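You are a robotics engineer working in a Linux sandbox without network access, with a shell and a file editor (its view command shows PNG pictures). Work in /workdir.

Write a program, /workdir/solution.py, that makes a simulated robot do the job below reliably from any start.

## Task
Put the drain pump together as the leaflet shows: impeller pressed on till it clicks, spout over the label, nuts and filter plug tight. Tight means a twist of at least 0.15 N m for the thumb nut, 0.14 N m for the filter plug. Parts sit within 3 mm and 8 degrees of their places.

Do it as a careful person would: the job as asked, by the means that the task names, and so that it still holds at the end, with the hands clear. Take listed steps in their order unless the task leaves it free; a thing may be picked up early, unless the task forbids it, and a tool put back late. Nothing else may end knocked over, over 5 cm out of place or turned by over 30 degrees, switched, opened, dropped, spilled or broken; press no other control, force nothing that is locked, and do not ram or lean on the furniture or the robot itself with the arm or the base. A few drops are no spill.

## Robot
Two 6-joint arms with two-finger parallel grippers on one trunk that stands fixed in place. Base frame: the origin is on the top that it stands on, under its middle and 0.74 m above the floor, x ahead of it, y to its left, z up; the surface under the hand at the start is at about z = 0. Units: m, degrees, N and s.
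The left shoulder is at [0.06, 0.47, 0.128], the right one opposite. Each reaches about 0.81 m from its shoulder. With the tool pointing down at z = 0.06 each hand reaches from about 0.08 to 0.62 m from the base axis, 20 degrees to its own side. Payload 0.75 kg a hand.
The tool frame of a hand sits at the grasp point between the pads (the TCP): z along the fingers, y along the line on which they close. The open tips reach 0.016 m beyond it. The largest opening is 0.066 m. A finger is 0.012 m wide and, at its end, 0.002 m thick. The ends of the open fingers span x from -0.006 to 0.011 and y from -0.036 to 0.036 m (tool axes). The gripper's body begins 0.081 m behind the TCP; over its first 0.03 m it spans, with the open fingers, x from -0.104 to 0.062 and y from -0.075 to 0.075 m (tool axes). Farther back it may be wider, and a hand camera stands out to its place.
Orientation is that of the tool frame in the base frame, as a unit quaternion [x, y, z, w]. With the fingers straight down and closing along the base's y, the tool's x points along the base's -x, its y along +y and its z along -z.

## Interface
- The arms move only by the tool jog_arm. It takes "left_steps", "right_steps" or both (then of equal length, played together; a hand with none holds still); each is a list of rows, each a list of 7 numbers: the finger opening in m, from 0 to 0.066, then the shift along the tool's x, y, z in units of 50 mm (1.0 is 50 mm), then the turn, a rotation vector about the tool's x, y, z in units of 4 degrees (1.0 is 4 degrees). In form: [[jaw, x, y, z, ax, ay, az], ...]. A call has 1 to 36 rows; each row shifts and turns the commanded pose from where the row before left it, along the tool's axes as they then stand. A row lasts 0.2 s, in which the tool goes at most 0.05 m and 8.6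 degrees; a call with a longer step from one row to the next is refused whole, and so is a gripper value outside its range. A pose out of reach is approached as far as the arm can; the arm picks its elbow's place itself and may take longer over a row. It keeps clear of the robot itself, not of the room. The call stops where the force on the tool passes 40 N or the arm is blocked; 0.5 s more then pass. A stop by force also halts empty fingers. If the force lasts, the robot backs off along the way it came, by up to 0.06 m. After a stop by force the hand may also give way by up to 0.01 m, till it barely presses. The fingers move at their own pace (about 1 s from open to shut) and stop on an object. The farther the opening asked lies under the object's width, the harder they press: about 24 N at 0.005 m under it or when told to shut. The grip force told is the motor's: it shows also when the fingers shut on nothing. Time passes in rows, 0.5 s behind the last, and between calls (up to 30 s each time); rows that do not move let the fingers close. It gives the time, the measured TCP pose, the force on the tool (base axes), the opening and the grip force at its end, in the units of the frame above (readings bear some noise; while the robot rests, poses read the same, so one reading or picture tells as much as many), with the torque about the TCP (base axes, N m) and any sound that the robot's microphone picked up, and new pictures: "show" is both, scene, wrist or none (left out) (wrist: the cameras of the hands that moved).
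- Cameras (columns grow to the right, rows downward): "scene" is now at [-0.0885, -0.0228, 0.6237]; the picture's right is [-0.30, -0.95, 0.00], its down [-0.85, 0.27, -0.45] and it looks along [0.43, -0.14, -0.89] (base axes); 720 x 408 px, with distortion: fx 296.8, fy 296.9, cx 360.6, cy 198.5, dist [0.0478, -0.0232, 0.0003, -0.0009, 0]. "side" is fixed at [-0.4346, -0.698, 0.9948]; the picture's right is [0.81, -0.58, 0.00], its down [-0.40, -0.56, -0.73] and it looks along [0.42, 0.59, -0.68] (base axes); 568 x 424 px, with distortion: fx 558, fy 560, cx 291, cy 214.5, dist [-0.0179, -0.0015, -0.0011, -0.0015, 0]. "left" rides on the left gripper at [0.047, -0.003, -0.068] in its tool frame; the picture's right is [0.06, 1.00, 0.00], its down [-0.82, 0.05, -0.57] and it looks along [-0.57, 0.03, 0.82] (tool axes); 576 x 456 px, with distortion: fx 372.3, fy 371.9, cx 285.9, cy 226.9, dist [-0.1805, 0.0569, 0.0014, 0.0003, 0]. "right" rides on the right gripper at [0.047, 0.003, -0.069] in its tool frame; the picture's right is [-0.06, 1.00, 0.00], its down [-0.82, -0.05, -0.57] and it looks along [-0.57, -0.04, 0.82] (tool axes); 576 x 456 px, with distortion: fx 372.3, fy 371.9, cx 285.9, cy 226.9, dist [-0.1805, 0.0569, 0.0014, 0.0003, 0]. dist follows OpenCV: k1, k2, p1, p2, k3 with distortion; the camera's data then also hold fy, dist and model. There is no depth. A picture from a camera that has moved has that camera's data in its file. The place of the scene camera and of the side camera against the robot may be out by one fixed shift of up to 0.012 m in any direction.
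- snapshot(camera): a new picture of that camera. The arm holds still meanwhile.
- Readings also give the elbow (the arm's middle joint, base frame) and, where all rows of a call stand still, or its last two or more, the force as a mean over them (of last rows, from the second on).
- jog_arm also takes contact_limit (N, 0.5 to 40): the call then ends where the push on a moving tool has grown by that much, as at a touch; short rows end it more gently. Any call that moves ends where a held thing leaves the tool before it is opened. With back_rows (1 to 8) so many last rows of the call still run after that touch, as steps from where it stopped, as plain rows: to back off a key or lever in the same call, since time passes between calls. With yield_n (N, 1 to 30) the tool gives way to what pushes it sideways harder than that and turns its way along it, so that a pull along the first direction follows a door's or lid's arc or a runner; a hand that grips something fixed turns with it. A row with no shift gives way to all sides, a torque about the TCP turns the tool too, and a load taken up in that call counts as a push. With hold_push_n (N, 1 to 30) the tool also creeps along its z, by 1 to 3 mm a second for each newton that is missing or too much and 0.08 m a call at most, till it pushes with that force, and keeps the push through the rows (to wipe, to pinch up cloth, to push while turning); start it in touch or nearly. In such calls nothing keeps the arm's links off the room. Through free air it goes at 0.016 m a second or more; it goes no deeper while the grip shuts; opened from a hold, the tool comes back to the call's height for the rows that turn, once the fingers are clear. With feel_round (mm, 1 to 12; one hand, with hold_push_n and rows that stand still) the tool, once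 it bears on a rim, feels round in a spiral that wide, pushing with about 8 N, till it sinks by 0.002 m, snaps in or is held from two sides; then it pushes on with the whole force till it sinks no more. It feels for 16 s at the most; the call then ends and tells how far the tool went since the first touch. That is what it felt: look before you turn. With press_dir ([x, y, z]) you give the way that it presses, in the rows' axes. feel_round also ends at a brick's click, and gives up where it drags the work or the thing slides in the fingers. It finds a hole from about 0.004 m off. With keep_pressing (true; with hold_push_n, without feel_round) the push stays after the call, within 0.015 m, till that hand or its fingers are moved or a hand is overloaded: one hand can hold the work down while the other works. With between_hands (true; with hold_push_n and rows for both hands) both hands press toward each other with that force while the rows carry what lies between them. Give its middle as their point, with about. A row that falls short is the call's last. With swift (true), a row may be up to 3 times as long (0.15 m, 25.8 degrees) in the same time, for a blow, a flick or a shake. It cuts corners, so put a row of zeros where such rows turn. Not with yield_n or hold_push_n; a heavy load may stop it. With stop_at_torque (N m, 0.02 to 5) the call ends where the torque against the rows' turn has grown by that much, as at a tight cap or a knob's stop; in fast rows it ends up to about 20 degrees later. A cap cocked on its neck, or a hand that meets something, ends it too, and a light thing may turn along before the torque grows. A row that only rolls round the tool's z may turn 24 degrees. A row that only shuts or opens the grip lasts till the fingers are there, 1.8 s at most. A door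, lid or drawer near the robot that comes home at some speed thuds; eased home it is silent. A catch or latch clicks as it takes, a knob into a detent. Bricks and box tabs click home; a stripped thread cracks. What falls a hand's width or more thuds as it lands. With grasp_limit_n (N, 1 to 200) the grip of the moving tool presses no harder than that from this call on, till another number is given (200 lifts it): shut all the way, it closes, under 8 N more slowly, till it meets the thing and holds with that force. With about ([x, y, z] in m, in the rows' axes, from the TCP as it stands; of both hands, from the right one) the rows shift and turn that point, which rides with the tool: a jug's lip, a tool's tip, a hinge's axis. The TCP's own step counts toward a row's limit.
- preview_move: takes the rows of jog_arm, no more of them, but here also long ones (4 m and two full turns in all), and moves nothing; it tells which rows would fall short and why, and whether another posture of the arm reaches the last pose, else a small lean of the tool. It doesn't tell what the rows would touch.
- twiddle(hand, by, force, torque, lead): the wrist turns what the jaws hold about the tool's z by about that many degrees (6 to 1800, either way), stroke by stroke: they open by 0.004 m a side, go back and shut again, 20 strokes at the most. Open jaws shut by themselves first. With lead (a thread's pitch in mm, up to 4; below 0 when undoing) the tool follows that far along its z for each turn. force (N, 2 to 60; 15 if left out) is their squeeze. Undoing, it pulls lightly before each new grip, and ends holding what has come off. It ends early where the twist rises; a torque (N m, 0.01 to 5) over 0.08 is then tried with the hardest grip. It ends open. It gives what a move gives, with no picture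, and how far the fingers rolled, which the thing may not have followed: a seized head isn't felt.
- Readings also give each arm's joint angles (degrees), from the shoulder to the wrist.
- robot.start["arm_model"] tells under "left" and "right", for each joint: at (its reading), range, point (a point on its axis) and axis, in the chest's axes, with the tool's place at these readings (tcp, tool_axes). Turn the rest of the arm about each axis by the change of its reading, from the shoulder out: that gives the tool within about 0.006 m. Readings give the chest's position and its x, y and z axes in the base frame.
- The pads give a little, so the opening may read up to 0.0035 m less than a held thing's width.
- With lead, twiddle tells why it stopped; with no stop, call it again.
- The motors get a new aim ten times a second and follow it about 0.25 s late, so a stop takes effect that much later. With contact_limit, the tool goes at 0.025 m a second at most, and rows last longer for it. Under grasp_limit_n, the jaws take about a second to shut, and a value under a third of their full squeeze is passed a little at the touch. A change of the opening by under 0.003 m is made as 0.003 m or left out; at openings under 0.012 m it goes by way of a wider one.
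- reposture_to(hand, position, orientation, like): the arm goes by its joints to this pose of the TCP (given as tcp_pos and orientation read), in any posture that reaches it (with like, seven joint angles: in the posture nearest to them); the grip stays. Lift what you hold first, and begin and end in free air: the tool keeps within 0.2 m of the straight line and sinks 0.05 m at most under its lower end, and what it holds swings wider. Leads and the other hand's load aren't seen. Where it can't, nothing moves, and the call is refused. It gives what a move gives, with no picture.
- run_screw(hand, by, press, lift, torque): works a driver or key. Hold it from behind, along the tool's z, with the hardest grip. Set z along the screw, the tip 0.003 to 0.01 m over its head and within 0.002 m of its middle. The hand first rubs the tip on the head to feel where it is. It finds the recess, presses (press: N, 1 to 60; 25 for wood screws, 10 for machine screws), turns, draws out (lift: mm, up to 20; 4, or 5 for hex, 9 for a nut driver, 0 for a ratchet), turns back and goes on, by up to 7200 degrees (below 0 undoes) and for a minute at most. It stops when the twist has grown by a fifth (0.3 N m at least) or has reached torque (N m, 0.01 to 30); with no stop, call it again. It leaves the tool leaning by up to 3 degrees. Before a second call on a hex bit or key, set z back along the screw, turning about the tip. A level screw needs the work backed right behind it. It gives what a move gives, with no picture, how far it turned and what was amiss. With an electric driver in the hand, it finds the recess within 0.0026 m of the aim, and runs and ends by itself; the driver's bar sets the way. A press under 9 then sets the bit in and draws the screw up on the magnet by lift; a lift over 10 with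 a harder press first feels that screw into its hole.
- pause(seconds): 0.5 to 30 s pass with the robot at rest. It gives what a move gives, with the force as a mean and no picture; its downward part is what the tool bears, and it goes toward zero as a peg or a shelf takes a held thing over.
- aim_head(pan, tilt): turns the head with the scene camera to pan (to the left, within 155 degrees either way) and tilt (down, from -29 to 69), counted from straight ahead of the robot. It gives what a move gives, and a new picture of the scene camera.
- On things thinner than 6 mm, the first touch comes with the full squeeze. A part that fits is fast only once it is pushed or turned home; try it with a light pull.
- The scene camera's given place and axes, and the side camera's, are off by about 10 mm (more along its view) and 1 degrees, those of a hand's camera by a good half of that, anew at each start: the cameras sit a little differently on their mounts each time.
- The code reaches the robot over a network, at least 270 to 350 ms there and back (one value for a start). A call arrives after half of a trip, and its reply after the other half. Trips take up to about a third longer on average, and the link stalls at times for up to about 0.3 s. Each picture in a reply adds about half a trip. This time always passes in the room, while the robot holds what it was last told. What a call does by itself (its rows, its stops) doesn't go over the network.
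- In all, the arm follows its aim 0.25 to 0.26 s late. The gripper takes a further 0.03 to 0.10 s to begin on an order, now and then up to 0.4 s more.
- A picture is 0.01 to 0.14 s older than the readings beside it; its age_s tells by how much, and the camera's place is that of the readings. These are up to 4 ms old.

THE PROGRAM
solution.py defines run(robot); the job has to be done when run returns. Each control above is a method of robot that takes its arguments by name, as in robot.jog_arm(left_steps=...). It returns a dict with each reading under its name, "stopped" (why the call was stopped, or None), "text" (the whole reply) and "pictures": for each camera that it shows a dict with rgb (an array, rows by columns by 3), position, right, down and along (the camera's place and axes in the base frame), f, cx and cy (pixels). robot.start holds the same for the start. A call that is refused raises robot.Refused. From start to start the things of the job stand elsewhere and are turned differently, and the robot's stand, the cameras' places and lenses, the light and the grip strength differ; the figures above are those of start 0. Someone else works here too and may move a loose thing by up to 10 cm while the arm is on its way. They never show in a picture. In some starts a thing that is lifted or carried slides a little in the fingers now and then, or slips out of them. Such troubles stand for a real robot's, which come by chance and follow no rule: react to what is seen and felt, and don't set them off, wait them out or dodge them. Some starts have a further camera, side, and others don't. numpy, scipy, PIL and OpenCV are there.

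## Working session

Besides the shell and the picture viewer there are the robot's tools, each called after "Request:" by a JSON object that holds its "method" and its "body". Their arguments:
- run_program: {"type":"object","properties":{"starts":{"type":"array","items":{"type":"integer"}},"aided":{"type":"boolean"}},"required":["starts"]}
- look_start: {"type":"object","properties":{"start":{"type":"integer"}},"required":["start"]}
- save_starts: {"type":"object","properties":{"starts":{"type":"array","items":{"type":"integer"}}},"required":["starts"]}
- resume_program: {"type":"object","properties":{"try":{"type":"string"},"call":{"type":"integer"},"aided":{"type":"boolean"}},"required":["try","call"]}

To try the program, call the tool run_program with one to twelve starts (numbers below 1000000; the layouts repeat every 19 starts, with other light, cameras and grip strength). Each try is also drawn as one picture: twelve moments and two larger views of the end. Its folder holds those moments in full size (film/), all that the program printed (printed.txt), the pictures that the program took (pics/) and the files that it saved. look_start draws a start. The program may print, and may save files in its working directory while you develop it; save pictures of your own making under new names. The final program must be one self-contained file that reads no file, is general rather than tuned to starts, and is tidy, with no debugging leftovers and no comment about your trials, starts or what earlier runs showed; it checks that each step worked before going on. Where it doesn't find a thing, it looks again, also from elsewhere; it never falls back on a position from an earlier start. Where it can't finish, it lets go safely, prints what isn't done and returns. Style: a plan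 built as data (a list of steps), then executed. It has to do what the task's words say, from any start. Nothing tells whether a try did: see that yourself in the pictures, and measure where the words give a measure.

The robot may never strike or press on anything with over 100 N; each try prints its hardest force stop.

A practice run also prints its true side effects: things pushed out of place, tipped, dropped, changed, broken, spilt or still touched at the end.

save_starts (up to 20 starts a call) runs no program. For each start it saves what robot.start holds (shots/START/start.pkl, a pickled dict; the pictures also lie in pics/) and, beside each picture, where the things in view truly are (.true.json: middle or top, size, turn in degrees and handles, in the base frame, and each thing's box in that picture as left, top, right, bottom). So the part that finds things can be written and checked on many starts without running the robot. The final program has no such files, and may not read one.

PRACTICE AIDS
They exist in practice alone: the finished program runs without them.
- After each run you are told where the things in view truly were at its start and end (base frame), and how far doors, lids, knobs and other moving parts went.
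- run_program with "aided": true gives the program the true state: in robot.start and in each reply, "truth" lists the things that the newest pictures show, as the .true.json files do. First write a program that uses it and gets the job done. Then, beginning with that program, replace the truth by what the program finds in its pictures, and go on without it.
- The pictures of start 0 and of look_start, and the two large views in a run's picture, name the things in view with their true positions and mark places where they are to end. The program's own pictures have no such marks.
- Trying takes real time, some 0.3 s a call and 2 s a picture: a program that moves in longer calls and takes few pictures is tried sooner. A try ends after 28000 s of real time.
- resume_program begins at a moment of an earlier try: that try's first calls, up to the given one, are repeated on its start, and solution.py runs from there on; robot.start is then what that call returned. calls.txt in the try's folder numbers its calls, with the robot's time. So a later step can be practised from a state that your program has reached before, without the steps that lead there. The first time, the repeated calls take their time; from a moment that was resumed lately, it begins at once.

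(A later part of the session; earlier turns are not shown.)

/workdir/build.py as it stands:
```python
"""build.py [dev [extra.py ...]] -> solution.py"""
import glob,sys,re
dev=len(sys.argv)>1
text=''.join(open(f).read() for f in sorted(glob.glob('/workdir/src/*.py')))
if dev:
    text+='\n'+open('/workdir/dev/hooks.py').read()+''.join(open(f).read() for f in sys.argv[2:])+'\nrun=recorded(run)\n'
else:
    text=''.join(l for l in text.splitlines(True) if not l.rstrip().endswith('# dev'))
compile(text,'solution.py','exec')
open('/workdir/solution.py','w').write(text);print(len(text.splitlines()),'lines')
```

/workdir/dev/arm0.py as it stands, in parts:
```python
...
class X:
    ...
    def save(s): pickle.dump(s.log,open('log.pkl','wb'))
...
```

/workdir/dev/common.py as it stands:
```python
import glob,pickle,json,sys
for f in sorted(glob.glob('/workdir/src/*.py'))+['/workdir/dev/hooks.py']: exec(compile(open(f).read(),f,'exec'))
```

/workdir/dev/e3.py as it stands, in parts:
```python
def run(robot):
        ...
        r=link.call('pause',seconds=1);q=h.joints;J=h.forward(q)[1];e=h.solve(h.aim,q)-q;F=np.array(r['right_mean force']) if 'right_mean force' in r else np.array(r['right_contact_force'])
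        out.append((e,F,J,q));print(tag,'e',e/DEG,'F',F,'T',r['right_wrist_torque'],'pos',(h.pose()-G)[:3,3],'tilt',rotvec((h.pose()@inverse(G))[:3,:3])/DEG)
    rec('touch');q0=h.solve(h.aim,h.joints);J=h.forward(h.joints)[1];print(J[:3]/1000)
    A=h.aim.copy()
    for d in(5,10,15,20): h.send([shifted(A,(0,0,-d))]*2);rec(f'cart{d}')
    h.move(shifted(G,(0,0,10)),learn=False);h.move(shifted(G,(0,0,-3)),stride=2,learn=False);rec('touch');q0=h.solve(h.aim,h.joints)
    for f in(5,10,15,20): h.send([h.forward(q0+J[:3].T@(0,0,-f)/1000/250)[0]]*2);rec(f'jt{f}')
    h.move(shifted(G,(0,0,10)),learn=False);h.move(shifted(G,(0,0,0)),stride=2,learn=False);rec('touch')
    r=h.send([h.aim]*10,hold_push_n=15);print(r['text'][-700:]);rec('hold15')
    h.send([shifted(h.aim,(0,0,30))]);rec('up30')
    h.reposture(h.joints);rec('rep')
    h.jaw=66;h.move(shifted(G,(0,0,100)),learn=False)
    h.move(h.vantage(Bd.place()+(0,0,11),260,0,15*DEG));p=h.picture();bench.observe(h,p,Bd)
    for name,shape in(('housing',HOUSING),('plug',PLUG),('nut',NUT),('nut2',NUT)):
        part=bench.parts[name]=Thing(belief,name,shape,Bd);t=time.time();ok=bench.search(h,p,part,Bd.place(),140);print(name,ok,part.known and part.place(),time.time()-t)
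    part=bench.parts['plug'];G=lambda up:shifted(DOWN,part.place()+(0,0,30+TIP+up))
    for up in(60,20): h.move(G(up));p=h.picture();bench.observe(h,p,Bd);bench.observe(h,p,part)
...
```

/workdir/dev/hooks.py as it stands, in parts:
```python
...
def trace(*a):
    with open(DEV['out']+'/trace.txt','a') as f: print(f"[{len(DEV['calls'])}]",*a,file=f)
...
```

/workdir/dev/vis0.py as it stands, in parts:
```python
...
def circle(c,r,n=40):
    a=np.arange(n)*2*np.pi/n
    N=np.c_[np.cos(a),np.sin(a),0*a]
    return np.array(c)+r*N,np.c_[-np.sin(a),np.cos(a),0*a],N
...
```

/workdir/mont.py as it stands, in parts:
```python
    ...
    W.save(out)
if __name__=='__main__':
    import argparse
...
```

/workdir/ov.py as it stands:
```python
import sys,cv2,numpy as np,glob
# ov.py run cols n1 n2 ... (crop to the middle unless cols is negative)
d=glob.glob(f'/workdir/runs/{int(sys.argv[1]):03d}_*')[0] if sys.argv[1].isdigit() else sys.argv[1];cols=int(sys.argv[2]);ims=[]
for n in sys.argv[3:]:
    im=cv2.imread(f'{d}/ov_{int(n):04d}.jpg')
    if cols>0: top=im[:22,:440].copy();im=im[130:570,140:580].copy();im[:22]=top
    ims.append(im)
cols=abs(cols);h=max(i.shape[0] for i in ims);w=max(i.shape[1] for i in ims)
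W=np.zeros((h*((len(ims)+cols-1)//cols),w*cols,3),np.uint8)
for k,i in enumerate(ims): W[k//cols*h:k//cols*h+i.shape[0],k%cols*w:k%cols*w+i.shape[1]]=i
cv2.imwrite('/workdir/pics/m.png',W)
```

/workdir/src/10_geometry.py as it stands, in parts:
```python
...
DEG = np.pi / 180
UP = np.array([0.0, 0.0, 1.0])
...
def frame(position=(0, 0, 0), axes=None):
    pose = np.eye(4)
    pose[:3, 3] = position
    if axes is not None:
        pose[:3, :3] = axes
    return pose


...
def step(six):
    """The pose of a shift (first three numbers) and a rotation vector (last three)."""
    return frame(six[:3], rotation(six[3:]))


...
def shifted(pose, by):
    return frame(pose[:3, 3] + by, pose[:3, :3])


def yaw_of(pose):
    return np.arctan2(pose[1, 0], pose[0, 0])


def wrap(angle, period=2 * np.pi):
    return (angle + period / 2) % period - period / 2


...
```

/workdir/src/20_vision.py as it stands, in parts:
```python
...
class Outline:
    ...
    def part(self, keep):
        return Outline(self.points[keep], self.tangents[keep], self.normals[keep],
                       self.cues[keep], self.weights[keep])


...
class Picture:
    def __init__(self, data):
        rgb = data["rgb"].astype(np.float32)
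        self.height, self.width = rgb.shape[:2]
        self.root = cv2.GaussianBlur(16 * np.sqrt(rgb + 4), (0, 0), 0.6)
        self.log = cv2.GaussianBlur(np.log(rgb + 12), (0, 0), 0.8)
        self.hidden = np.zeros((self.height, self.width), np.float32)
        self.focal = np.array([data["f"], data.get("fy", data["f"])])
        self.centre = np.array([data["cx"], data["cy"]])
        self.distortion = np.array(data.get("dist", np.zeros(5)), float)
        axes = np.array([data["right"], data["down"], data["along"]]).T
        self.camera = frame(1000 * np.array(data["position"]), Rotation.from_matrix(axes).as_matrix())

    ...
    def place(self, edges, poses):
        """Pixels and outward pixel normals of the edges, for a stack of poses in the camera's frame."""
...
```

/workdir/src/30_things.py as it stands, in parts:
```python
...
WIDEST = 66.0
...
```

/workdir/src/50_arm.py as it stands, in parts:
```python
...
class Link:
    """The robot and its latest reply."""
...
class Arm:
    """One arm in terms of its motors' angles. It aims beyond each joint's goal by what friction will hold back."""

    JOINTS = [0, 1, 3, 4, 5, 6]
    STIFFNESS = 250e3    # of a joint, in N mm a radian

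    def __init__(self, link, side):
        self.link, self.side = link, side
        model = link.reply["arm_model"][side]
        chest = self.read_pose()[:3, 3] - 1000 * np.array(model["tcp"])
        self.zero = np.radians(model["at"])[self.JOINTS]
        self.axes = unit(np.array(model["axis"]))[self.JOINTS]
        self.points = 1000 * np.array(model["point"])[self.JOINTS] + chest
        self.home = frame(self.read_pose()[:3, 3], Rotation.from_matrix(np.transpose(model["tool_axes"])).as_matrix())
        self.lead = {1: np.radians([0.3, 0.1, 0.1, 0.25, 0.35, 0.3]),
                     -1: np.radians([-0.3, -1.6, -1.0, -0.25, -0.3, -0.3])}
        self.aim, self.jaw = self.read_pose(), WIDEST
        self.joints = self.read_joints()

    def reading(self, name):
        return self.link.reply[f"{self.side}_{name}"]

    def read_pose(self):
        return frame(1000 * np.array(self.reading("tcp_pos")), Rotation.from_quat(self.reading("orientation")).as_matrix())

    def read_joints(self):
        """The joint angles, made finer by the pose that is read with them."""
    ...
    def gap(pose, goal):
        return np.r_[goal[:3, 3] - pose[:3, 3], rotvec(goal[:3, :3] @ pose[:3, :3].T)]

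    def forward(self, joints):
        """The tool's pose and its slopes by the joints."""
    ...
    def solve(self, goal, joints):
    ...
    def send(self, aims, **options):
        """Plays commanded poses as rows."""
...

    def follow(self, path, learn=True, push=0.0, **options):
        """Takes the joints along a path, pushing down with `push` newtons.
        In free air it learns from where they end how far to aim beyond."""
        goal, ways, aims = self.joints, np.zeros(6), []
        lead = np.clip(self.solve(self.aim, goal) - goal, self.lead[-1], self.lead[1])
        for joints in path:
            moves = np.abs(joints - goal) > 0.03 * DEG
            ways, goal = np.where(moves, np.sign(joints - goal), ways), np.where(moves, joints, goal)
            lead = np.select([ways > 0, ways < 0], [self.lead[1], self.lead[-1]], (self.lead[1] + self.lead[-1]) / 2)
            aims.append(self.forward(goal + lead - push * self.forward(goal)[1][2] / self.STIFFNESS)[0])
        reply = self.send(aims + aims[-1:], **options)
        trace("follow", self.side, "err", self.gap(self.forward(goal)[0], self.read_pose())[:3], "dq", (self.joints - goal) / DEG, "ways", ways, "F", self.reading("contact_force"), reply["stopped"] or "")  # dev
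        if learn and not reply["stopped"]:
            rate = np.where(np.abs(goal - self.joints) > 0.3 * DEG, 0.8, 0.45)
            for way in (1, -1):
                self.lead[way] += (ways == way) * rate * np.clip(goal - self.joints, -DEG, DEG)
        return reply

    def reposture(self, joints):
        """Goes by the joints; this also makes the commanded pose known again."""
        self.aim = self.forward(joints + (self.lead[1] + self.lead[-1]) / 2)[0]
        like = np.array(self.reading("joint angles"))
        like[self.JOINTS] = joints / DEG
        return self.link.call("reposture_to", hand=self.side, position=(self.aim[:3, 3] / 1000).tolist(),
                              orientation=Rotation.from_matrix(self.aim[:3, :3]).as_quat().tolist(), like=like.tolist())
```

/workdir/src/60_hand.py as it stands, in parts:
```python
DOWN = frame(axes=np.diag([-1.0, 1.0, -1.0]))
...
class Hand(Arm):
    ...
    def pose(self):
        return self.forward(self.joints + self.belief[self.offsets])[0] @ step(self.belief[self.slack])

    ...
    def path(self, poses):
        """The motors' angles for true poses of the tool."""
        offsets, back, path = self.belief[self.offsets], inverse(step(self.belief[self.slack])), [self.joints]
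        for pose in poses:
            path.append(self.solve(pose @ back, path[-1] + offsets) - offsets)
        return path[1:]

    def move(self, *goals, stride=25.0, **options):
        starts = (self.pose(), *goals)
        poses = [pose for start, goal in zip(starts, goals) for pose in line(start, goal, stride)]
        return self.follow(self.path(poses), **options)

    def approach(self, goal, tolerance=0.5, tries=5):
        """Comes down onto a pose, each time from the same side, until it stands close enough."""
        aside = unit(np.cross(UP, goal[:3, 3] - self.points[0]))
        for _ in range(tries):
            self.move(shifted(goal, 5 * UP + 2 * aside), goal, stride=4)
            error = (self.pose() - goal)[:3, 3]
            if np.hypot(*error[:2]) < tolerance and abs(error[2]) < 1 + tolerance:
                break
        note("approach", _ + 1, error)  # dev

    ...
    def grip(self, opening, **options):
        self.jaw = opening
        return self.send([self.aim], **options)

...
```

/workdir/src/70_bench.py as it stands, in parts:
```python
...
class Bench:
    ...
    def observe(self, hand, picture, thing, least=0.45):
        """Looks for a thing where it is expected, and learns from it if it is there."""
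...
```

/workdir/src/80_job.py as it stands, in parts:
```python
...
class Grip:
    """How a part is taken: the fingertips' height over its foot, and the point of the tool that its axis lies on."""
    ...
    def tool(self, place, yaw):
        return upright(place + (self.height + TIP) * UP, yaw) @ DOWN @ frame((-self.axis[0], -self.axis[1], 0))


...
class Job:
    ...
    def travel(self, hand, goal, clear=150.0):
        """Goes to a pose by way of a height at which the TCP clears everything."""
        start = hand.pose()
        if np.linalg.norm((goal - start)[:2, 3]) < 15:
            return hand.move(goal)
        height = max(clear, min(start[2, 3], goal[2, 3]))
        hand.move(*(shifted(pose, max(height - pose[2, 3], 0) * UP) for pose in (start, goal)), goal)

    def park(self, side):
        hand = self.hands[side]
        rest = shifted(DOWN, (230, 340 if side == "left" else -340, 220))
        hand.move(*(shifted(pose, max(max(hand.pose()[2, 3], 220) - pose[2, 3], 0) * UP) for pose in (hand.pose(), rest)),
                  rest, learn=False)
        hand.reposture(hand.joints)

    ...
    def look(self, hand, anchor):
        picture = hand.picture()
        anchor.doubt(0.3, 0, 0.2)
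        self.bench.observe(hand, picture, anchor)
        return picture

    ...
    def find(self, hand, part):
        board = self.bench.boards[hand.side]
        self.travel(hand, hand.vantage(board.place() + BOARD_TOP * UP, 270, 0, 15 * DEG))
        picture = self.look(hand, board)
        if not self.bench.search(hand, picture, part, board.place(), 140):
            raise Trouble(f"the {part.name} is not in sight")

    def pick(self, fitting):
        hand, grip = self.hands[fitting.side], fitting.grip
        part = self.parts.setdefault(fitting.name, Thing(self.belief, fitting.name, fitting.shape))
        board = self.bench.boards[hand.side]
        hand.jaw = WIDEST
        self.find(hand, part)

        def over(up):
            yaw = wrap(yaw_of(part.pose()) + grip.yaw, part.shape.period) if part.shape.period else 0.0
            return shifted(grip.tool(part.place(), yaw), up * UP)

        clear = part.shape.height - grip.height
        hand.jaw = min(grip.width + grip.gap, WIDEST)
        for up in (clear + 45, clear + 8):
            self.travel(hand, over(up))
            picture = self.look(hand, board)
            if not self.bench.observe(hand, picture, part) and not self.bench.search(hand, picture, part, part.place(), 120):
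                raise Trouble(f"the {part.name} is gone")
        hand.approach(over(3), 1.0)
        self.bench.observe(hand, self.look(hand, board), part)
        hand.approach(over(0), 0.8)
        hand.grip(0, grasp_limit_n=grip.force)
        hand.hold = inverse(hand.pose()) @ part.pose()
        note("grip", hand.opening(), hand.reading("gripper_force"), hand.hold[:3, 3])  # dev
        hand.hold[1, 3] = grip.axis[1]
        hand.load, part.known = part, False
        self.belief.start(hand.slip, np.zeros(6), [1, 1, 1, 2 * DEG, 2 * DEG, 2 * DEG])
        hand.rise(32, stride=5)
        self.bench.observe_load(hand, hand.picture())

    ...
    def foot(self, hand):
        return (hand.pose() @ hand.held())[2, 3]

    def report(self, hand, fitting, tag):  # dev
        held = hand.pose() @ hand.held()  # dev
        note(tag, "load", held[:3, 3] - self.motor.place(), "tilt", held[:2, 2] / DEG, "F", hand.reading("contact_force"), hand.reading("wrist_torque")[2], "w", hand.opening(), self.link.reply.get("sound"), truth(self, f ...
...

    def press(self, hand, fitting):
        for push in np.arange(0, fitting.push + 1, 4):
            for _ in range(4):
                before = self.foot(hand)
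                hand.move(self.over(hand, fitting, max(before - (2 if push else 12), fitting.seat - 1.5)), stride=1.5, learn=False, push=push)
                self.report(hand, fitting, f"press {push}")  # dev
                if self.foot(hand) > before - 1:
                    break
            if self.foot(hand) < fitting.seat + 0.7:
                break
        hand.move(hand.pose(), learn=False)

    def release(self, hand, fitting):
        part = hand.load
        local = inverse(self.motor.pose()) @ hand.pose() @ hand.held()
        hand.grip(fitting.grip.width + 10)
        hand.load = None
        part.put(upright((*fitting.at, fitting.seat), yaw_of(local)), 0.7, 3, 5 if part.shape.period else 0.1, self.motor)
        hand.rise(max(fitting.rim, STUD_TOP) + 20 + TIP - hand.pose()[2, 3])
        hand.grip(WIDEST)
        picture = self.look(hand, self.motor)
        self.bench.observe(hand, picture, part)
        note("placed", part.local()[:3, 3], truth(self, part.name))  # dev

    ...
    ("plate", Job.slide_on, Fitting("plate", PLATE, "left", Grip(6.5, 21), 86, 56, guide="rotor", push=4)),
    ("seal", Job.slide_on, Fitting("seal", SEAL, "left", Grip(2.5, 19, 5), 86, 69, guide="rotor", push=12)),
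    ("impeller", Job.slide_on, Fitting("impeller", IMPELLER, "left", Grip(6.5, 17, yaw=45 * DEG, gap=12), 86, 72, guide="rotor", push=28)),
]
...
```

```bash
cd /workdir && ls runs/ && ls runs/010_start7 | head -30 | tr '\n' ' ' && cat > dev/lead.py <<'E'
exec(open('/workdir/dev/common.py').read())
import sys,glob
def replay(d,side='left'):
    start,calls=pickle.load(open(d+'/rec.pkl','rb'))
    class R: pass
    r=R();r.start=start
    link=Link(r);arm=Arm(link,side);out=[]
    aim=arm.aim;q=arm.joints;c=q.copy();ok=True
    for i,(n,k,rep) in enumerate(calls):
        if isinstance(rep,str): continue
        cs=[c]
        if n=='jog_arm' and f'{side}_steps' in k:
            for row in k[f'{side}_steps']:
                aim=aim@step(np.r_[np.array(row[1:4])*50,np.array(row[4:7])*4*DEG]);cs.append(arm.solve(aim,cs[-1]))
            if rep['stopped'] or 'hold_push_n' in k: ok=False
        elif n=='reposture_to' and k['hand']==side:
            aim=frame(1000*np.array(k['position']),Rotation.from_quat(k['orientation']).as_matrix());ok=True
            link.reply={**link.reply,**rep};cs.append(arm.solve(aim,arm.read_joints()))
        elif n=='twiddle': ok=False;continue
        else: continue
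        link.reply={**link.reply,**rep};q1=arm.read_joints();c=cs[-1]
        if ok: out.append((i+1,n,q,q1,np.array(cs),arm.forward(q1)[1][2],rep[f'{side}_contact_force']))
        q=q1
    return out
if __name__=='__main__':
  for d in sys.argv[1:]:
    for j in (1,2):
      print(d,'joint',j)
      rows=[]
      for i,n,q0,q1,cs,lev,F in replay(glob.glob(f'/workdir/runs/{d}_*')[0]):
        dq=(q1-q0)[j]/DEG;dc=np.diff(cs[:,j])/DEG;dc=dc[np.abs(dc)>0.01]
        if len(dc) and abs(dq)>0.3 and np.sign(dc[-1])==np.sign(dq): rows.append((np.sign(dq),lev[j],q1[j]/DEG,(cs[-1]-q1)[j]/DEG,i))
      for s in (1,-1): print(s,' '.join(f'({l:.0f},{q:.0f}:{e:.2f})' for w,l,q,e,i in sorted(rows) if w==s))
E
python3 dev/lead.py 010 007
```

```text
002_start0
003_start0
004_start0
005_start7
006_start7
007_start7
008_start14
009_start7
010_start7
calls.txt film film.png ov_0007.jpg ov_0010.jpg ov_0013.jpg ov_0016.jpg ov_0019.jpg ov_0022.jpg ov_0029.jpg ov_0035.jpg ov_0041.jpg ov_0048.jpg ov_0059.jpg ov_0064.jpg ov_0067.jpg ov_0070.jpg ov_0073.jpg ov_0076.jpg ov_0085.jpg ov_0091.jpg ov_0097.jpg ov_0108.jpg ov_0113.jpg ov_0116.jpg ov_0119.jpg ov_0122.jpg pics printed.txt rec.pkl 010 joint 1
1 (-487,29:-0.69) (-487,29:-0.62) (-474,38:-0.45) (-456,32:-0.19) (-365,4:-0.17) (-362,6:-0.23) (-361,8:-0.06) (-282,-5:0.00) (-281,-10:0.16) (-221,-15:0.20) (-220,-12:0.29) (-220,-11:-0.22)
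-1 (-362,7:-2.18) (-284,-9:-1.81) (-273,-11:-1.63) (-271,-11:-1.39) (-221,-16:-1.59) (-212,-29:-0.12)
010 joint 2
1 (-306,118:-0.49) (-290,72:0.33) (-290,74:0.11) (-290,74:0.09) (-290,71:0.02) (-290,74:-0.11) (-290,70:0.90) (-290,71:0.23) (-290,74:-0.33) (-289,69:0.38) (-289,69:-0.02) (-289,75:-0.23) (-289,71:-0.24) (-289,72:0.05) (-289,70:-0.12) (-289,73:-0.21) (-287,71:0.11) (-286,86:-0.13) (-275,127:-0.22) (-272,109:-0.01) (-271,112:-0.51) (-271,108:0.20) (-270,111:0.31) (-270,137:0.21) (-258,111:-0.11) (-248,130:0.03) (-241,141:0.31) (-226,143:-0.13)
-1 (-293,70:-0.50) (-292,73:-0.02) (-289,70:-0.51) (-267,107:-0.50) (-248,54:-1.05) (-247,140:-0.66) (-242,48:-0.49)
007 joint 1
1 (-488,30:-0.12) (-488,29:-0.29) (-487,28:-0.02) (-487,30:0.07) (-487,29:-0.64) (-486,29:0.17) (-486,28:-0.25) (-485,28:0.02) (-475,39:-0.56) (-455,31:0.13) (-365,6:-0.21) (-364,4:-0.04) (-364,9:-0.20) (-362,8:0.13) (-279,-3:-0.01) (-279,-1:0.10) (-277,-1:0.33) (-276,-1:0.29) (-222,-14:0.23) (-222,-11:-0.08) (-221,-12:0.04) (-221,-12:0.03)
-1 (-489,28:-2.65) (-488,28:-2.06) (-487,29:-2.10) (-430,17:-2.09) (-362,7:-2.14) (-361,3:-1.86) (-285,-9:-1.64) (-282,-4:-1.20) (-281,-8:-1.72) (-280,-11:-0.96) (-225,-12:-1.34) (-220,-21:-0.80) (-220,-12:-1.04) (-219,-15:-0.96) (-218,-22:-1.07) (-212,-29:-0.39)
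007 joint 2
1 (-304,118:-0.20) (-292,74:-0.12) (-292,70:-0.11) (-292,70:-0.38) (-292,71:-1.13) (-292,72:-0.63) (-291,72:-0.75) (-291,70:-0.14) (-291,69:0.11) (-290,71:-0.14) (-290,70:-0.57) (-290,72:-0.72) (-287,75:0.10) (-286,86:-0.16) (-286,74:0.42) (-274,136:0.04) (-272,111:-0.16) (-272,107:0.29) (-262,126:-0.02) (-259,111:-0.24) (-257,111:-0.05) (-257,110:0.02) (-237,141:0.32) (-234,130:0.18) (-224,132:-0.27) (-223,142:0.21) (-223,143:0.09) (-223,143:-0.48) (-222,132:-0.34) (-221,143:-0.15)
-1 (-294,69:-1.30) (-294,67:-0.27) (-294,63:-1.20) (-293,69:-1.30) (-293,69:-1.16) (-292,69:-1.27) (-291,69:-1.55) (-290,72:-1.37) (-290,70:-0.99) (-285,102:-0.99) (-281,104:-0.59) (-278,123:-0.91) (-275,133:-1.09) (-266,108:-0.79) (-258,110:-0.64) (-257,110:-0.54) (-248,55:-1.44) (-245,129:-1.04) (-241,140:-0.84) (-239,49:-0.58) (-231,142:-0.75) (-225,131:-1.00) (-220,142:-0.63)
```

```bash
cd /workdir && python3 - <<'E'
import re
p='src/50_arm.py';s=open(p).read()
s=s.replace('''    STIFFNESS = 250e3    # of a joint, in N mm a radian
''','''    STIFFNESS = 250e3    # of a joint, in N mm a radian
    # How far a joint trails its aim when it moves either way, and how much more for each mm of its level reach.
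    TRAIL = {1: np.radians([0.3, 0.3, -0.05, 0.25, 0.35, 0.3]), -1: np.radians([-0.3, -0.1, 0, -0.25, -0.3, -0.3])}
    SAG = {1: np.radians([0, -0.001, 0, 0, 0, 0]), -1: np.radians([0, -0.0046, -0.0036, 0, 0, 0])}
''')
s=s.replace('''        self.lead = {1: np.radians([0.3, 0.1, 0.1, 0.25, 0.35, 0.3]),
                     -1: np.radians([-0.3, -1.6, -1.0, -0.25, -0.3, -0.3])}
''','''        self.trail = {way: trail.copy() for way, trail in self.TRAIL.items()}
''')
a=s.index('    def follow(');b=s.index('    def reposture(')
s=s[:a]+'''    def aim_for(self, joints, ways=0, push=0.0):
        """The pose to command, so that joints moving these ways end at these angles and push down with this force."""
        levers = self.forward(joints)[1][2]
        ahead, back = (self.trail[way] + self.SAG[way] * np.abs(levers) for way in (1, -1))
        return self.forward(joints + (ahead + back) / 2 + ways * (ahead - back) / 2 - push * levers / self.STIFFNESS)[0]

    def follow(self, path, learn=True, push=0.0, **options):
        """Takes the joints along a path. In free air it learns from where they end how far they trail."""
        start, aims = self.joints, []
        goal, turned, ways = start, start, np.zeros(6)
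        for joints in path:
            moves = np.abs(joints - goal) > 0.03 * DEG
            turned = np.where(moves & (ways * (joints - goal) < 0), goal, turned)
            ways, goal = np.where(moves, np.sign(joints - goal), ways), np.where(moves, joints, goal)
            aims.append(self.aim_for(goal, ways, push))
        reply = self.send(aims + aims[-1:], **options)
        trace("follow", self.side, "err", self.gap(self.forward(goal)[0], self.read_pose())[:3], "dq", (self.joints - goal) / DEG, "ways", ways, "F", self.reading("contact_force"), reply["stopped"] or "")  # dev
        if learn and not reply["stopped"]:
            telling = (turned == start) | (np.abs(goal - turned) > 1.5 * DEG)
            for way in (1, -1):
                self.trail[way] += 0.5 * (telling & (ways == way)) * np.clip(goal - self.joints, -DEG, DEG)
        return reply

'''+s[b:]
s=s.replace("self.aim = self.forward(joints + (self.lead[1] + self.lead[-1]) / 2)[0]","self.aim = self.aim_for(joints)")
open(p,'w').write(s)
p='src/60_hand.py';s=open(p).read()
s=s.replace('''            self.move(shifted(goal, 5 * UP + 2 * aside), goal, stride=4)
''','''            self.move(shifted(goal, 6 * UP + 2 * aside), stride=4)
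            self.move(goal, stride=3)
''')
open(p,'w').write(s)
p='src/80_job.py';s=open(p).read()
a=s.index('        self.find(hand, part)\n\n        def over');b=s.index('        hand.approach(over(3), 1.0)')
s=s[:a]+'''
        def over(up):
            yaw = wrap(yaw_of(part.pose()) + grip.yaw, part.shape.period) if part.shape.period else 0.0
            return shifted(grip.tool(part.place(), yaw), up * UP)

        clear = part.shape.height - grip.height
        for _ in range(4):
            hand.jaw = WIDEST
            self.find(hand, part)
            hand.jaw = min(grip.width + grip.gap, WIDEST)
            for up in (clear + 45, clear + 8):
                self.travel(hand, over(up))
                if not self.bench.observe(hand, self.look(hand, board), part):
                    break
            else:
                break
'''+s[b:]
a=s.index('    def press(');b=s.index('    def release(')
s=s[:a]+'''    def press(self, hand, fitting):
        for _ in range(6):
            before = self.foot(hand)
            hand.move(self.over(hand, fitting, max(before - 16, fitting.seat - 2)), stride=1.5, learn=False)
            self.report(hand, fitting, "lower")  # dev
            if self.foot(hand) > before - 4 or self.foot(hand) < fitting.seat + 1:
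                break
        for push in np.arange(3, fitting.push + 1, 3):
            if self.foot(hand) < fitting.seat + 0.7:
                break
            hand.move(self.over(hand, fitting, self.foot(hand) - 1.5), stride=1.5, learn=False, push=push)
            self.report(hand, fitting, f"press {push}")  # dev
        hand.move(hand.pose(), learn=False)

'''+s[b:]
s=s.replace('Grip(2.5, 19, 5), 86, 69, guide="rotor", push=12','Grip(2.5, 19, 5), 86, 69, guide="rotor", push=18')
s=s.replace('''    ("impeller", Job''','''#    ("impeller", Job''')
open(p,'w').write(s)
E
python3 build.py dev
```

```text
1223 lines
```

Request:
{"method": "run_program", "body": {"starts": [7], "aided": true}}

```text
start 7: the program ran to its end; ended at 283 s after 177 calls; force stops 0; side effects: none; picture: runs/011_start7/film.png
truly, at the start (base frame, m): pump motor middle [0.193, 0.0, 0.044], turned -96.0 degrees; rotor middle [0.23, 0.15, 0.041], turned -90.0 degrees; bearing plate middle [0.13, 0.26, 0.018], turned -90.0 degrees; shaft seal middle [0.13, 0.2, 0.016], turned -90.0 degrees; gasket ring middle [0.23, 0.245, 0.022], turned -90.0 degrees; pump housing middle [0.244, -0.261, 0.044], turned -86.0 degrees; impeller middle [0.13, 0.14, 0.018], turned -90.0 degrees; thumb nut middle [0.141, -0.248, 0.019], turned 4.0 degrees; thumb nut middle [0.145, -0.303, 0.019], turned 4.0 degrees; filter plug middle [0.141, -0.183, 0.036], turned 4.0 degrees; pump leaflet middle [0.407, 0.34, 0.133], turned -90.0 degrees; rotor board middle [0.18, 0.2, 0.012], turned -90.0 degrees; housing board middle [0.195, -0.235, 0.021], turned -86.0 degrees
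truly, at the end (base frame, m): pump motor middle [0.193, 0.0, 0.044], turned -96.0 degrees; rotor middle [0.193, 0.0, 0.056], turned -96.0 degrees; bearing plate middle [0.193, 0.001, 0.063], turned -100.0 degrees; shaft seal middle [0.193, 0.0, 0.086], turned -96.0 degrees; gasket ring middle [0.23, 0.245, 0.022], turned -90.0 degrees; pump housing middle [0.244, -0.261, 0.044], turned -86.0 degrees; impeller middle [0.13, 0.14, 0.018], turned -90.0 degrees; thumb nut middle [0.141, -0.248, 0.019], turned 4.0 degrees; thumb nut middle [0.145, -0.303, 0.019], turned 4.0 degrees; filter plug middle [0.141, -0.183, 0.036], turned 4.0 degrees; rotor board middle [0.18, 0.2, 0.012], turned -90.0 degrees; housing board middle [0.195, -0.235, 0.021], turned -86.0 degrees; pump leaflet middle [0.407, 0.34, 0.133], turned -90.0 degrees
 0.04 -0.07 -0.03  0.01  0.08] 
[129] see seal q 0.75 seen 1.00 d [-0.32  0.07  0.19  0.03 -0.3  -0.01] 
[133] approach 2 [-0.75  0.23  0.47]
[134] grip 17.40 4.10 [ 2.19 -0.03 17.88]
[137] held seal q 0.54 seen 0.70 slip [ 0.63  0.   -1.26 -0.24  1.85  0.01] 
[140] approach 1 [ 0.88  0.72 -1.21]
[142] see motor q 0.74 seen 0.37 d [ 0.19 -0.06  0.17  0.07 -0.05 -0.01] 
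[142] held seal q 0.55 seen 0.70 slip [ 0.73  0.01 -1.65 -0.56  2.45  0.01] 
[142] hover load [ 0.89  0.33 96.26] tilt [0.69 0.51] F [0.1, -1.1, 2.2] -0.01 w 17.20 None TRUE rel [0. 0.] z [ 98. 107.] yaw -96.0 tilt 2
[150] approach 4 [ 0.04 -0.08 -0.44]
[152] see motor q 0.71 seen 0.38 d [ 0.02 -0.07  0.09  0.01  0.01 -0.01] 
[152] held seal q 0.56 seen 0.70 slip [ 0.77 -0.   -1.9  -0.72  2.72  0.01] 
[152] hover load [ 0.09 -0.48 88.26] tilt [0.21 0.17] F [-0.4, -1.0, -1.0] 0.01 w 17.20 None TRUE rel [0. 0.] z [ 90. 100.] yaw -96.0 tilt 3
[162] approach 5 [0.04 1.28 0.28]
[163] enter load [ 0.21 -0.65 81.84] tilt [ 0.07 -0.22] F [0.2, 2.1, 3.4] -0.04 w 17.20 None TRUE rel [ 0. -1.] z [83. 93.] yaw -96.0 tilt 3
[164] lower load [ 1.07 -2.73 73.66] tilt [-0.36  0.76] F [0.9, -0.3, 8.8] 0.00 w 18.80 None TRUE rel [ 1. -2.] z [81. 91.] yaw -96.0 tilt 2
[165] lower load [ 1.04 -2.74 73.66] tilt [-0.3   0.56] F [0.1, 1.0, 7.8] 0.02 w 18.60 None TRUE rel [ 1. -2.] z [81. 91.] yaw -96.0 tilt 2
[166] press 3 load [ 0.32 -0.19 73.52] tilt [-0.03 -0.11] F [-0.3, 3.2, 5.5] 0.00 w 18.60 None TRUE rel [0. 0.] z [81. 91.] yaw -96.0 tilt 2
[167] press 6 load [ 0.46  0.07 72.24] tilt [-0.19 -0.27] F [1.0, -1.0, 8.4] 0.00 w 18.80 None TRUE rel [0. 0.] z [81. 91.] yaw -96.0 tilt 2
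[168] press 9 load [ 0.35  0.25 72.05] tilt [-0.19 -0.31] F [1.3, -1.4, 7.0] 0.02 w 18.60 None TRUE rel [0. 0.] z [81. 91.] yaw -96.0 tilt 2
[169] press 12 load [-0.16  0.66 69.37] tilt [ 0.11 -0.23] F [0.5, -1.4, 7.2] -0.01 w 18.50 None TRUE rel [0. 1.] z [81. 91.] yaw -96.0 tilt 3
[172] see motor q 0.64 seen 0.39 d [-0.31  0.21  0.04  0.03  0.12  0.17] 
[172] held seal q 0.10 seen 0.72 slip [ 0.77 -0.   -1.9  -0.72  2.72  0.01] MISSED
[172] pressed load [ 0.11  0.37 69.97] tilt [ 0.02 -0.23] F [-0.8, 3.9, -2.5] 0.02 w 18.50 None TRUE rel [0. 0.] z [82. 92.] yaw -96.0 tilt 3
[177] see motor q 0.75 seen 0.57 d [-0.01 -0.3  -0.22 -0.02  0.12 -0.09] 
[177] see seal q 0.75 seen 1.00 d [-0.02 -0.3  11.65  0.14  0.21 -0.  ] 
[177] placed [ 0.41 -0.23 79.28] TRUE rel [0. 0.] z [81. 91.] yaw -96.0 tilt 2
[177] === step 5 call 177 t 282.60
```

```bash
cd /workdir && grep -E "approach|enter|lower|press|placed|===" runs/011_start7/printed.txt | head -40 | cut -c1-170; sed -n '/^\[15[3-9]\]\|^\[16[0-3]\]/p' runs/011_start7/trace.txt | cut -c1-150; python3 ov.py 11 3 152 172 177
```

```text
[0] === step 0 call 0 t 0.00
[4] === step 1 call 4 t 8.80
[13] === step 2 call 13 t 28.60
[24] approach 1 [-0.06  0.76  0.05]
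[36] approach 5 [0.24 0.03 0.35]
[43] approach 1 [-0.27  1.79 -2.42]
[53] approach 4 [0.49 0.72 0.02]
[57] approach 1 [0.07 0.39 1.1 ]
[58] enter load [ 0.22 -0.58 49.68] tilt [-0.06 -0.04] F [0.9, -0.6, 1.5] 0.00 w 6.70 None TRUE rel [0. 0.] z [ 49. 109.] yaw -96.0 tilt 1
[59] lower load [-0.06 -0.31 34.1 ] tilt [-0.01 -0.11] F [-0.5, -0.7, 0.8] 0.00 w 6.70 None TRUE rel [0. 0.] z [33. 93.] yaw -96.0 tilt 1
[60] lower load [-0.01 -1.7  26.94] tilt [-0.01  0.14] F [0.4, 0.3, 12.6] -0.04 w 6.70 None TRUE rel [ 1. -1.] z [26. 86.] yaw -96.0 tilt 1
[63] pressed load [ 0.45 -1.31 27.61] tilt [-0.04  0.09] F [0.4, -0.9, 0.0] -0.02 w 6.70 None TRUE rel [ 1. -1.] z [27. 87.] yaw -96.0 tilt 1
[68] placed [ 0.05 -0.45 24.87] TRUE rel [0. 0.] z [26. 86.] yaw -96.0 tilt 0
[68] === step 3 call 68 t 114.60
[79] approach 1 [-0.36  0.15  0.55]
[85] approach 2 [-0.47  0.08  0.67]
[92] approach 1 [-1.6   0.15 -0.87]
[96] approach 1 [0.97 0.15 0.31]
[102] approach 2 [-0.38  0.1  -1.33]
[103] enter load [ 0.02 -1.48 81.21] tilt [-0.1  -0.06] F [0.2, -0.7, 1.8] 0.01 w 20.90 None TRUE rel [ 0. -1.] z [81. 94.] yaw -96.0 tilt 0
[104] lower load [ 0.8  -2.04 65.05] tilt [-0.01 -0.23] F [0.1, -0.5, 2.4] 0.02 w 20.90 None TRUE rel [ 1. -2.] z [65. 78.] yaw -96.0 tilt 0
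[105] lower load [ 0.71 -2.57 61.35] tilt [-0.13  0.47] F [0.4, 0.3, 18.3] -0.03 w 20.90 None TRUE rel [ 1. -2.] z [61. 74.] yaw -96.0 tilt 1
[106] press 3 load [ 0.8  -2.48 61.35] tilt [-0.13  0.46] F [1.3, -3.9, 7.5] 0.01 w 20.90 None TRUE rel [ 1. -2.] z [61. 74.] yaw -96.0 tilt 1
[109] pressed load [ 0.88 -2.35 61.36] tilt [-0.4   0.43] F [-0.8, 0.7, 0.4] -0.01 w 20.90 None TRUE rel [ 1. -2.] z [61. 74.] yaw -96.0 tilt 1
[114] placed [ 0.  0. 56.] TRUE rel [1. 0.] z [55. 75.] yaw -98.0 tilt 7
[114] === step 4 call 114 t 185.50
[127] approach 2 [-0.12  0.81  0.01]
[133] approach 2 [-0.75  0.23  0.47]
[140] approach 1 [ 0.88  0.72 -1.21]
[150] approach 4 [ 0.04 -0.08 -0.44]
[162] approach 5 [0.04 1.28 0.28]
[163] enter load [ 0.21 -0.65 81.84] tilt [ 0.07 -0.22] F [0.2, 2.1, 3.4] -0.04 w 17.20 None TRUE rel [ 0. -1.] z [83. 93.] yaw -96.0 tilt 3
[164] lower load [ 1.07 -2.73 73.66] tilt [-0.36  0.76] F [0.9, -0.3, 8.8] 0.00 w 18.80 None TRUE rel [ 1. -2.] z [81. 91.] yaw -96.0 tilt 2
[165] lower load [ 1.04 -2.74 73.66] tilt [-0.3   0.56] F [0.1, 1.0, 7.8] 0.02 w 18.60 None TRUE rel [ 1. -2.] z [81. 91.] yaw -96.0 tilt 2
[166] press 3 load [ 0.32 -0.19 73.52] tilt [-0.03 -0.11] F [-0.3, 3.2, 5.5] 0.00 w 18.60 None TRUE rel [0. 0.] z [81. 91.] yaw -96.0 tilt 2
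[167] press 6 load [ 0.46  0.07 72.24] tilt [-0.19 -0.27] F [1.0, -1.0, 8.4] 0.00 w 18.80 None TRUE rel [0. 0.] z [81. 91.] yaw -96.0 tilt 2
[168] press 9 load [ 0.35  0.25 72.05] tilt [-0.19 -0.31] F [1.3, -1.4, 7.0] 0.02 w 18.60 None TRUE rel [0. 0.] z [81. 91.] yaw -96.0 tilt 2
[169] press 12 load [-0.16  0.66 69.37] tilt [ 0.11 -0.23] F [0.5, -1.4, 7.2] -0.01 w 18.50 None TRUE rel [0. 1.] z [81. 91.] yaw -96.0 tilt 3
[172] pressed load [ 0.11  0.37 69.97] tilt [ 0.02 -0.23] F [-0.8, 3.9, -2.5] 0.02 w 18.50 None TRUE rel [0. 0.] z [82. 92.] yaw -96.0 tilt 3
[177] placed [ 0.41 -0.23 79.28] TRUE rel [0. 0.] z [81. 91.] yaw -96.0 tilt 2
[153] follow left err [-0.96  0.54 -0.77] dq [ 0.05  0.1  -0.01  0.12  0.22  0.08] ways [-1. -1. -1. -1.  1. -1.] F [0.0, 0.1, -3.3] 
[154] follow left err [ 1.12 -0.45 -0.16] dq [-0.13 -0.07  0.14  0.02 -0.4  -0.15] ways [ 1.  1.  1. -1. -1.  1.] F [0.2, -1.2, 1.9] 
[155] follow left err [-0.03 -1.06  0.44] dq [ 0.08  0.17 -0.37 -0.11  0.15  0.14] ways [-1. -1. -1.  0.  1. -1.] F [0.1, 0.1, -2.7] 
[156] follow left err [ 0.23 -1.78 -0.36] dq [ 0.02  0.39 -0.58  0.02  0.2   0.03] ways [ 1.  1.  1.  1. -1.  1.] F [0.7, -1.3, 2.5] 
[157] follow left err [ 1.58 -0.59 -0.35] dq [-0.18  0.07 -0.06  0.04 -0.23 -0.12] ways [-1. -1. -1.  0.  1. -1.] F [-0.8, -1.0, -3.0] 
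[158] follow left err [ 1.21  0.56 -0.04] dq [-0.16 -0.11  0.19  0.01 -0.18 -0.1 ] ways [ 1.  1.  1.  0. -1.  1.] F [0.4, -0.7, 2.0] 
[159] follow left err [-0.58  2.14  2.87] dq [ 0.04 -0.68  0.57 -0.1  -0.05 -0.25] ways [-1. -1. -1.  0.  1. -1.] F [0.2, -2.6, -2.2] 
[160] follow left err [-1.07  2.53 -0.63] dq [ 0.04 -0.35  0.7  -0.   -0.07 -0.34] ways [ 1.  1.  1.  1. -1.  1.] F [0.0, 1.7, 1.3] 
[161] follow left err [-1.1   0.6  -0.63] dq [ 0.13 -0.1   0.3  -0.05 -0.14  0.02] ways [-1.  1. -1.  0.  1.  1.] F [-1.7, 6.4, -2.1] 
[162] follow left err [0.03 1.32 0.28] dq [-0.04 -0.28  0.41 -0.   -0.15 -0.16] ways [ 1.  1.  1.  1. -1.  1.] F [0.6, -0.7, 3.0] 
[163] follow left err [ 0.17 -0.23  0.89] dq [-0.01  0.19 -0.48  0.01  0.52 -0.14] ways [ 1.  1.  1.  0. -1.  1.] F [0.2, 2.1, 3.4] 
```

View /workdir/pics/m.png

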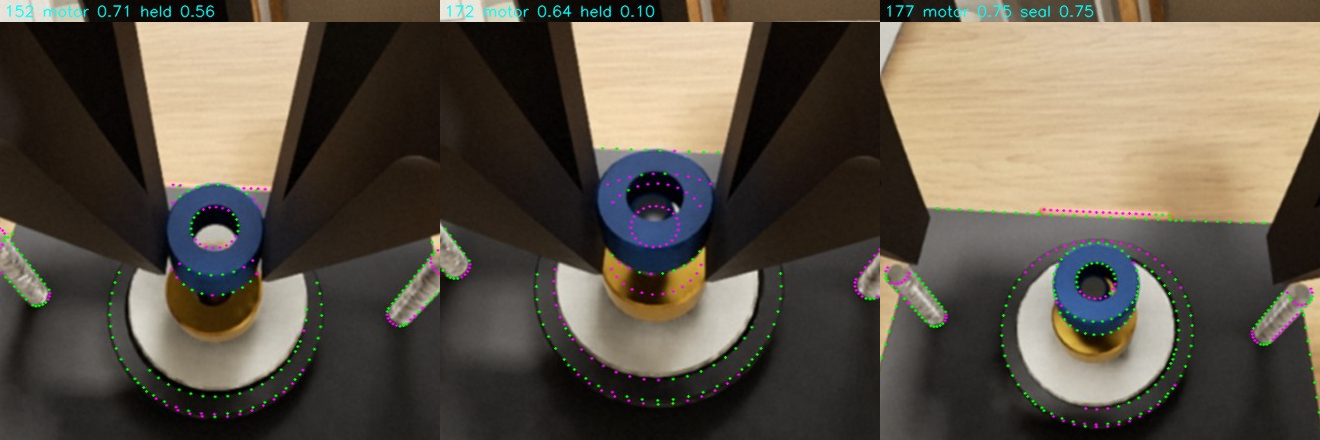

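```bash
cd /workdir && cat dev/e1.py | sed -n 1,55p | cut -c1-200; cat > dev/e4.py <<'E'

def run(robot):
    job=Job(robot);job.park('right');h=job.hands['left']
    h.move(shifted(DOWN,(200,0,190)));h.reposture(h.joints)
    c=h.solve(h.aim,h.joints);q0=h.joints.copy();log=[]
    for d,n,rows in ((1,45,1),(-1,60,1),(1,60,1)):
        for k in range(n):
            c=c+d*0.08*DEG*np.array([0.6,1,1,0.6,0.6,0.6])
            h.send([h.forward(c)[0]])
            log.append(np.r_[(c-q0)/DEG,(h.joints-q0)/DEG,h.reading('contact_force')])
    np.save('log.npy',np.array(log))
E
python3 build.py dev dev/e4.py
```

```text
def run(robot):
    link,belief=Link(robot),Belief()
    H={s:Hand(link,belief,s) for s in('left','right')};bench=Bench(link,belief)
    for h in H.values(): h.find_fingers(Picture(robot.start['pictures'][h.side]))
    print(bench.survey(Picture(robot.start['pictures']['scene'])),bench.motor.place())
    for s,h in H.items():
        park=shifted(DOWN,(230,340 if s=='left' else -340,220))
        h.move(shifted(DOWN,(*park[:2,3],max(220,h.pose()[2,3]))),park,learn=False)
        r=h.reposture(h.joints);note('rep',r['t'],h.pose()[:3,3]);r=h.reposture(h.joints);note('rep',r['t'],h.pose()[:3,3])
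    h=H['left'];M=bench.motor;Bd=bench.boards['left']
    for name,shape in(('rotor',ROTOR),('plate',PLATE),('seal',SEAL),('impeller',IMPELLER),('gasket',GASKET)): bench.parts[name]=Thing(belief,name,shape,Bd)
    for yaw,lean,d in((-60,15,220),(-90,0,180),(-20,25,180)):
        h.move(h.vantage(M.place()+(0,0,55),d,yaw*DEG,lean*DEG));p=h.picture();h.find_fingers(p);bench.observe(h,p,M)
    note(belief[h.offsets]/DEG,M.place(),truth(link.reply,'motor'))
    h.move(h.vantage(Bd.place()+(0,0,11),260,0,15*DEG));p=h.picture();bench.observe(h,p,Bd)
    for part in bench.parts.values():
        t=time.time();ok=bench.search(h,p,part,Bd.place(),140);note(ok,part.known and part.place(),truth(link.reply,part.name),time.time()-t)
    def at(pose,tipz,yaw=0): return upright(pose[:3,3]+(0,0,tipz+TIP),yaw)@DOWN@frame((-PAD,0,0))
    def settle(goal,tol=.4):
        for i in range(4):
            h.move(goal,stride=5);e=(h.pose()-goal)[:3,3];note('settle',e)
            if np.hypot(*e[:2])<tol and abs(e[2])<1.5: break
    def pick(part,tipz,width,yaw=0,force=200):
        h.jaw=min(66,width+30)
        for up in(60,part.shape.height-tipz+8):
            h.move(at(part.pose(),tipz+max(up,part.shape.height-tipz+8),yaw));p=h.picture();bench.observe(h,p,Bd)
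            if not bench.observe(h,p,part): bench.search(h,p,part,part.place(),120)
        settle(at(part.pose(),tipz+3,yaw));p=h.picture();bench.observe(h,p,Bd);bench.observe(h,p,part)
        settle(at(part.pose(),tipz,yaw))
        r=h.grip(0,grasp_limit_n=force);note('grip',h.opening(),h.reading('gripper_force'),r['t'])
        h.hold=inverse(h.pose())@part.pose();note('hold',h.hold[:3,3]);h.hold[1,3]=0;h.load=part;part.known=False
        belief.start(h.slip,np.zeros(6),[1,1,1,1.5*DEG,1.5*DEG,1*DEG])
        bench.observe_load(h,h.picture())
        h.move(shifted(h.pose(),(0,0,25)),stride=6);h.move(shifted(h.pose(),(0,0,60)));note(h.opening(),truth(link.reply,part.name))
        belief.loosen(h.slip,[.5,.5,.5,DEG,DEG,DEG]);bench.observe_load(h,h.picture());note(truth(link.reply,part.name),(h.pose()@h.held())[:3,3])
    def over(z,yaw):
        T=upright(M.place()+(0,0,z))@inverse(h.held())
        return upright(M.place()+(0,0,z),wrap(yaw+np.pi-yaw_of(T)))@inverse(h.held())
    def place(part,rim,seat,width):
        yaw=yaw_of(M.pose())
        h.move(shifted(h.pose(),(0,0,max(0,110-(h.pose()@h.held())[2,3]))),over(110,yaw))
        for up in(15,3):
            settle(over(rim+up,yaw),1.5 if up>5 else .4);p=h.picture();M.doubt(.3,0,.2);bench.observe(h,p,M);bench.observe_load(h,p)
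            note('rel',(h.pose()@h.held())[:3,3]-M.place(),truth(link.reply,part.name),truth(link.reply,'motor'))
        settle(over(rim+2,yaw))
        h.move(over(seat,yaw),stride=2,learn=False);p=h.picture();bench.observe(h,p,M);belief.loosen(h.slip,[.5,.5,.5,DEG,DEG,DEG]);bench.observe_load(h,p)
        note('rel',(h.pose()@h.held())[:3,3]-M.place(),truth(link.reply,part.name),truth(link.reply,'motor'))
        part.put(h.pose()@h.held(),1,3,1);h.load=None
        h.grip(width+14);h.move(shifted(h.pose(),(0,0,50)),stride=10,learn=False);h.grip(66);p=h.picture();bench.observe(h,p,M);bench.observe(h,p,part)
        note('end',part.place()-M.place(),truth(link.reply,part.name),truth(link.reply,'motor'))
    P=bench.parts
    pick(P['rotor'],36,8);place(P['rotor'],55,24,8)
    pick(P['plate'],6,21);place(P['plate'],P['rotor'].place()[2]+60,53,21)
    pick(P['seal'],2,19,force=10);place(P['seal'],P['rotor'].place()[2]+60,62,19)
1234 lines
```

Request:
{"method": "run_program", "body": {"starts": [7], "aided": true}}

```text
start 7: the program ran to its end; ended at 186 s after 169 calls; force stops 0; side effects: none; picture: runs/012_start7/film.png
truly, at the start (base frame, m): pump motor middle [0.193, 0.0, 0.044], turned -96.0 degrees; rotor middle [0.23, 0.15, 0.041], turned -90.0 degrees; bearing plate middle [0.13, 0.26, 0.018], turned -90.0 degrees; shaft seal middle [0.13, 0.2, 0.016], turned -90.0 degrees; gasket ring middle [0.23, 0.245, 0.022], turned -90.0 degrees; pump housing middle [0.244, -0.261, 0.044], turned -86.0 degrees; impeller middle [0.13, 0.14, 0.018], turned -90.0 degrees; thumb nut middle [0.141, -0.248, 0.019], turned 4.0 degrees; thumb nut middle [0.145, -0.303, 0.019], turned 4.0 degrees; filter plug middle [0.141, -0.183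, 0.036], turned 4.0 degrees; pump leaflet middle [0.407, 0.34, 0.133], turned -90.0 degrees; rotor board middle [0.18, 0.2, 0.012], turned -90.0 degrees; housing board middle [0.195, -0.235, 0.021], turned -86.0 degrees
truly, at the end (base frame, m): pump motor middle [0.193, 0.0, 0.044], turned -96.0 degrees; rotor middle [0.23, 0.15, 0.041], turned -90.0 degrees; bearing plate middle [0.13, 0.26, 0.018], turned -90.0 degrees; shaft seal middle [0.13, 0.2, 0.016], turned -90.0 degrees; gasket ring middle [0.23, 0.245, 0.022], turned -90.0 degrees; pump housing middle [0.244, -0.261, 0.044], turned -86.0 degrees; impeller middle [0.13, 0.14, 0.018], turned -90.0 degrees; thumb nut middle [0.141, -0.248, 0.019], turned 4.0 degrees; thumb nut middle [0.145, -0.303, 0.019], turned 4.0 degrees; filter plug middle [0.141, -0.183, 0.036], turned 4.0 degrees; rotor board middle [0.18, 0.2, 0.012], turned -90.0 degrees; housing board middle [0.195, -0.235, 0.021], turned -86.0 degrees; pump leaflet middle [0.407, 0.34, 0.133], turned -90.0 degrees
```

```bash
cd /workdir && cat > dev/plot.py <<'E'
import numpy as np,cv2
def plot(series,cols=2,size=(660,240),out='/workdir/pics/m.png'):
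    ims=[]
    for title,*curves in series:
        im=np.full((size[1],size[0],3),255,np.uint8)
        X=np.concatenate([c[0] for c in curves]);Y=np.concatenate([c[1] for c in curves])
        f=lambda x,y:np.c_[40+(x-X.min())/(np.ptp(X)+1e-9)*(size[0]-50),size[1]-20-(y-Y.min())/(np.ptp(Y)+1e-9)*(size[1]-40)].astype(np.int32)
        for c,col in zip(curves,((200,0,0),(0,0,220),(0,150,0),(0,150,200),(150,0,150))):
            p=f(np.array(c[0]),np.array(c[1]));cv2.polylines(im,[p],False,col,1,cv2.LINE_AA)
            for q in p: cv2.circle(im,tuple(map(int,q)),2,col,-1)
        cv2.putText(im,f'{title} x[{X.min():.2f},{X.max():.2f}] y[{Y.min():.2f},{Y.max():.2f}]',(4,14),0,.45,(0,0,0),1,cv2.LINE_AA);ims.append(im)
    while len(ims)%cols: ims.append(ims[0]*0)
    cv2.imwrite(out,np.vstack([np.hstack(ims[i:i+cols]) for i in range(0,len(ims),cols)]))
E
python3 - <<'E'
import sys;sys.path.insert(0,'/workdir/dev')
from plot import *
L=np.load('/workdir/runs/012_start7/log.npy');n=np.arange(len(L))
plot([(f'joint {j}: c-q by q',(L[:45,6+j],(L[:,j]-L[:,6+j])[:45]),(L[45:105,6+j],(L[:,j]-L[:,6+j])[45:105]),(L[105:,6+j],(L[:,j]-L[:,6+j])[105:])) for j in range(6)])
E
```

```text
(no output)
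```

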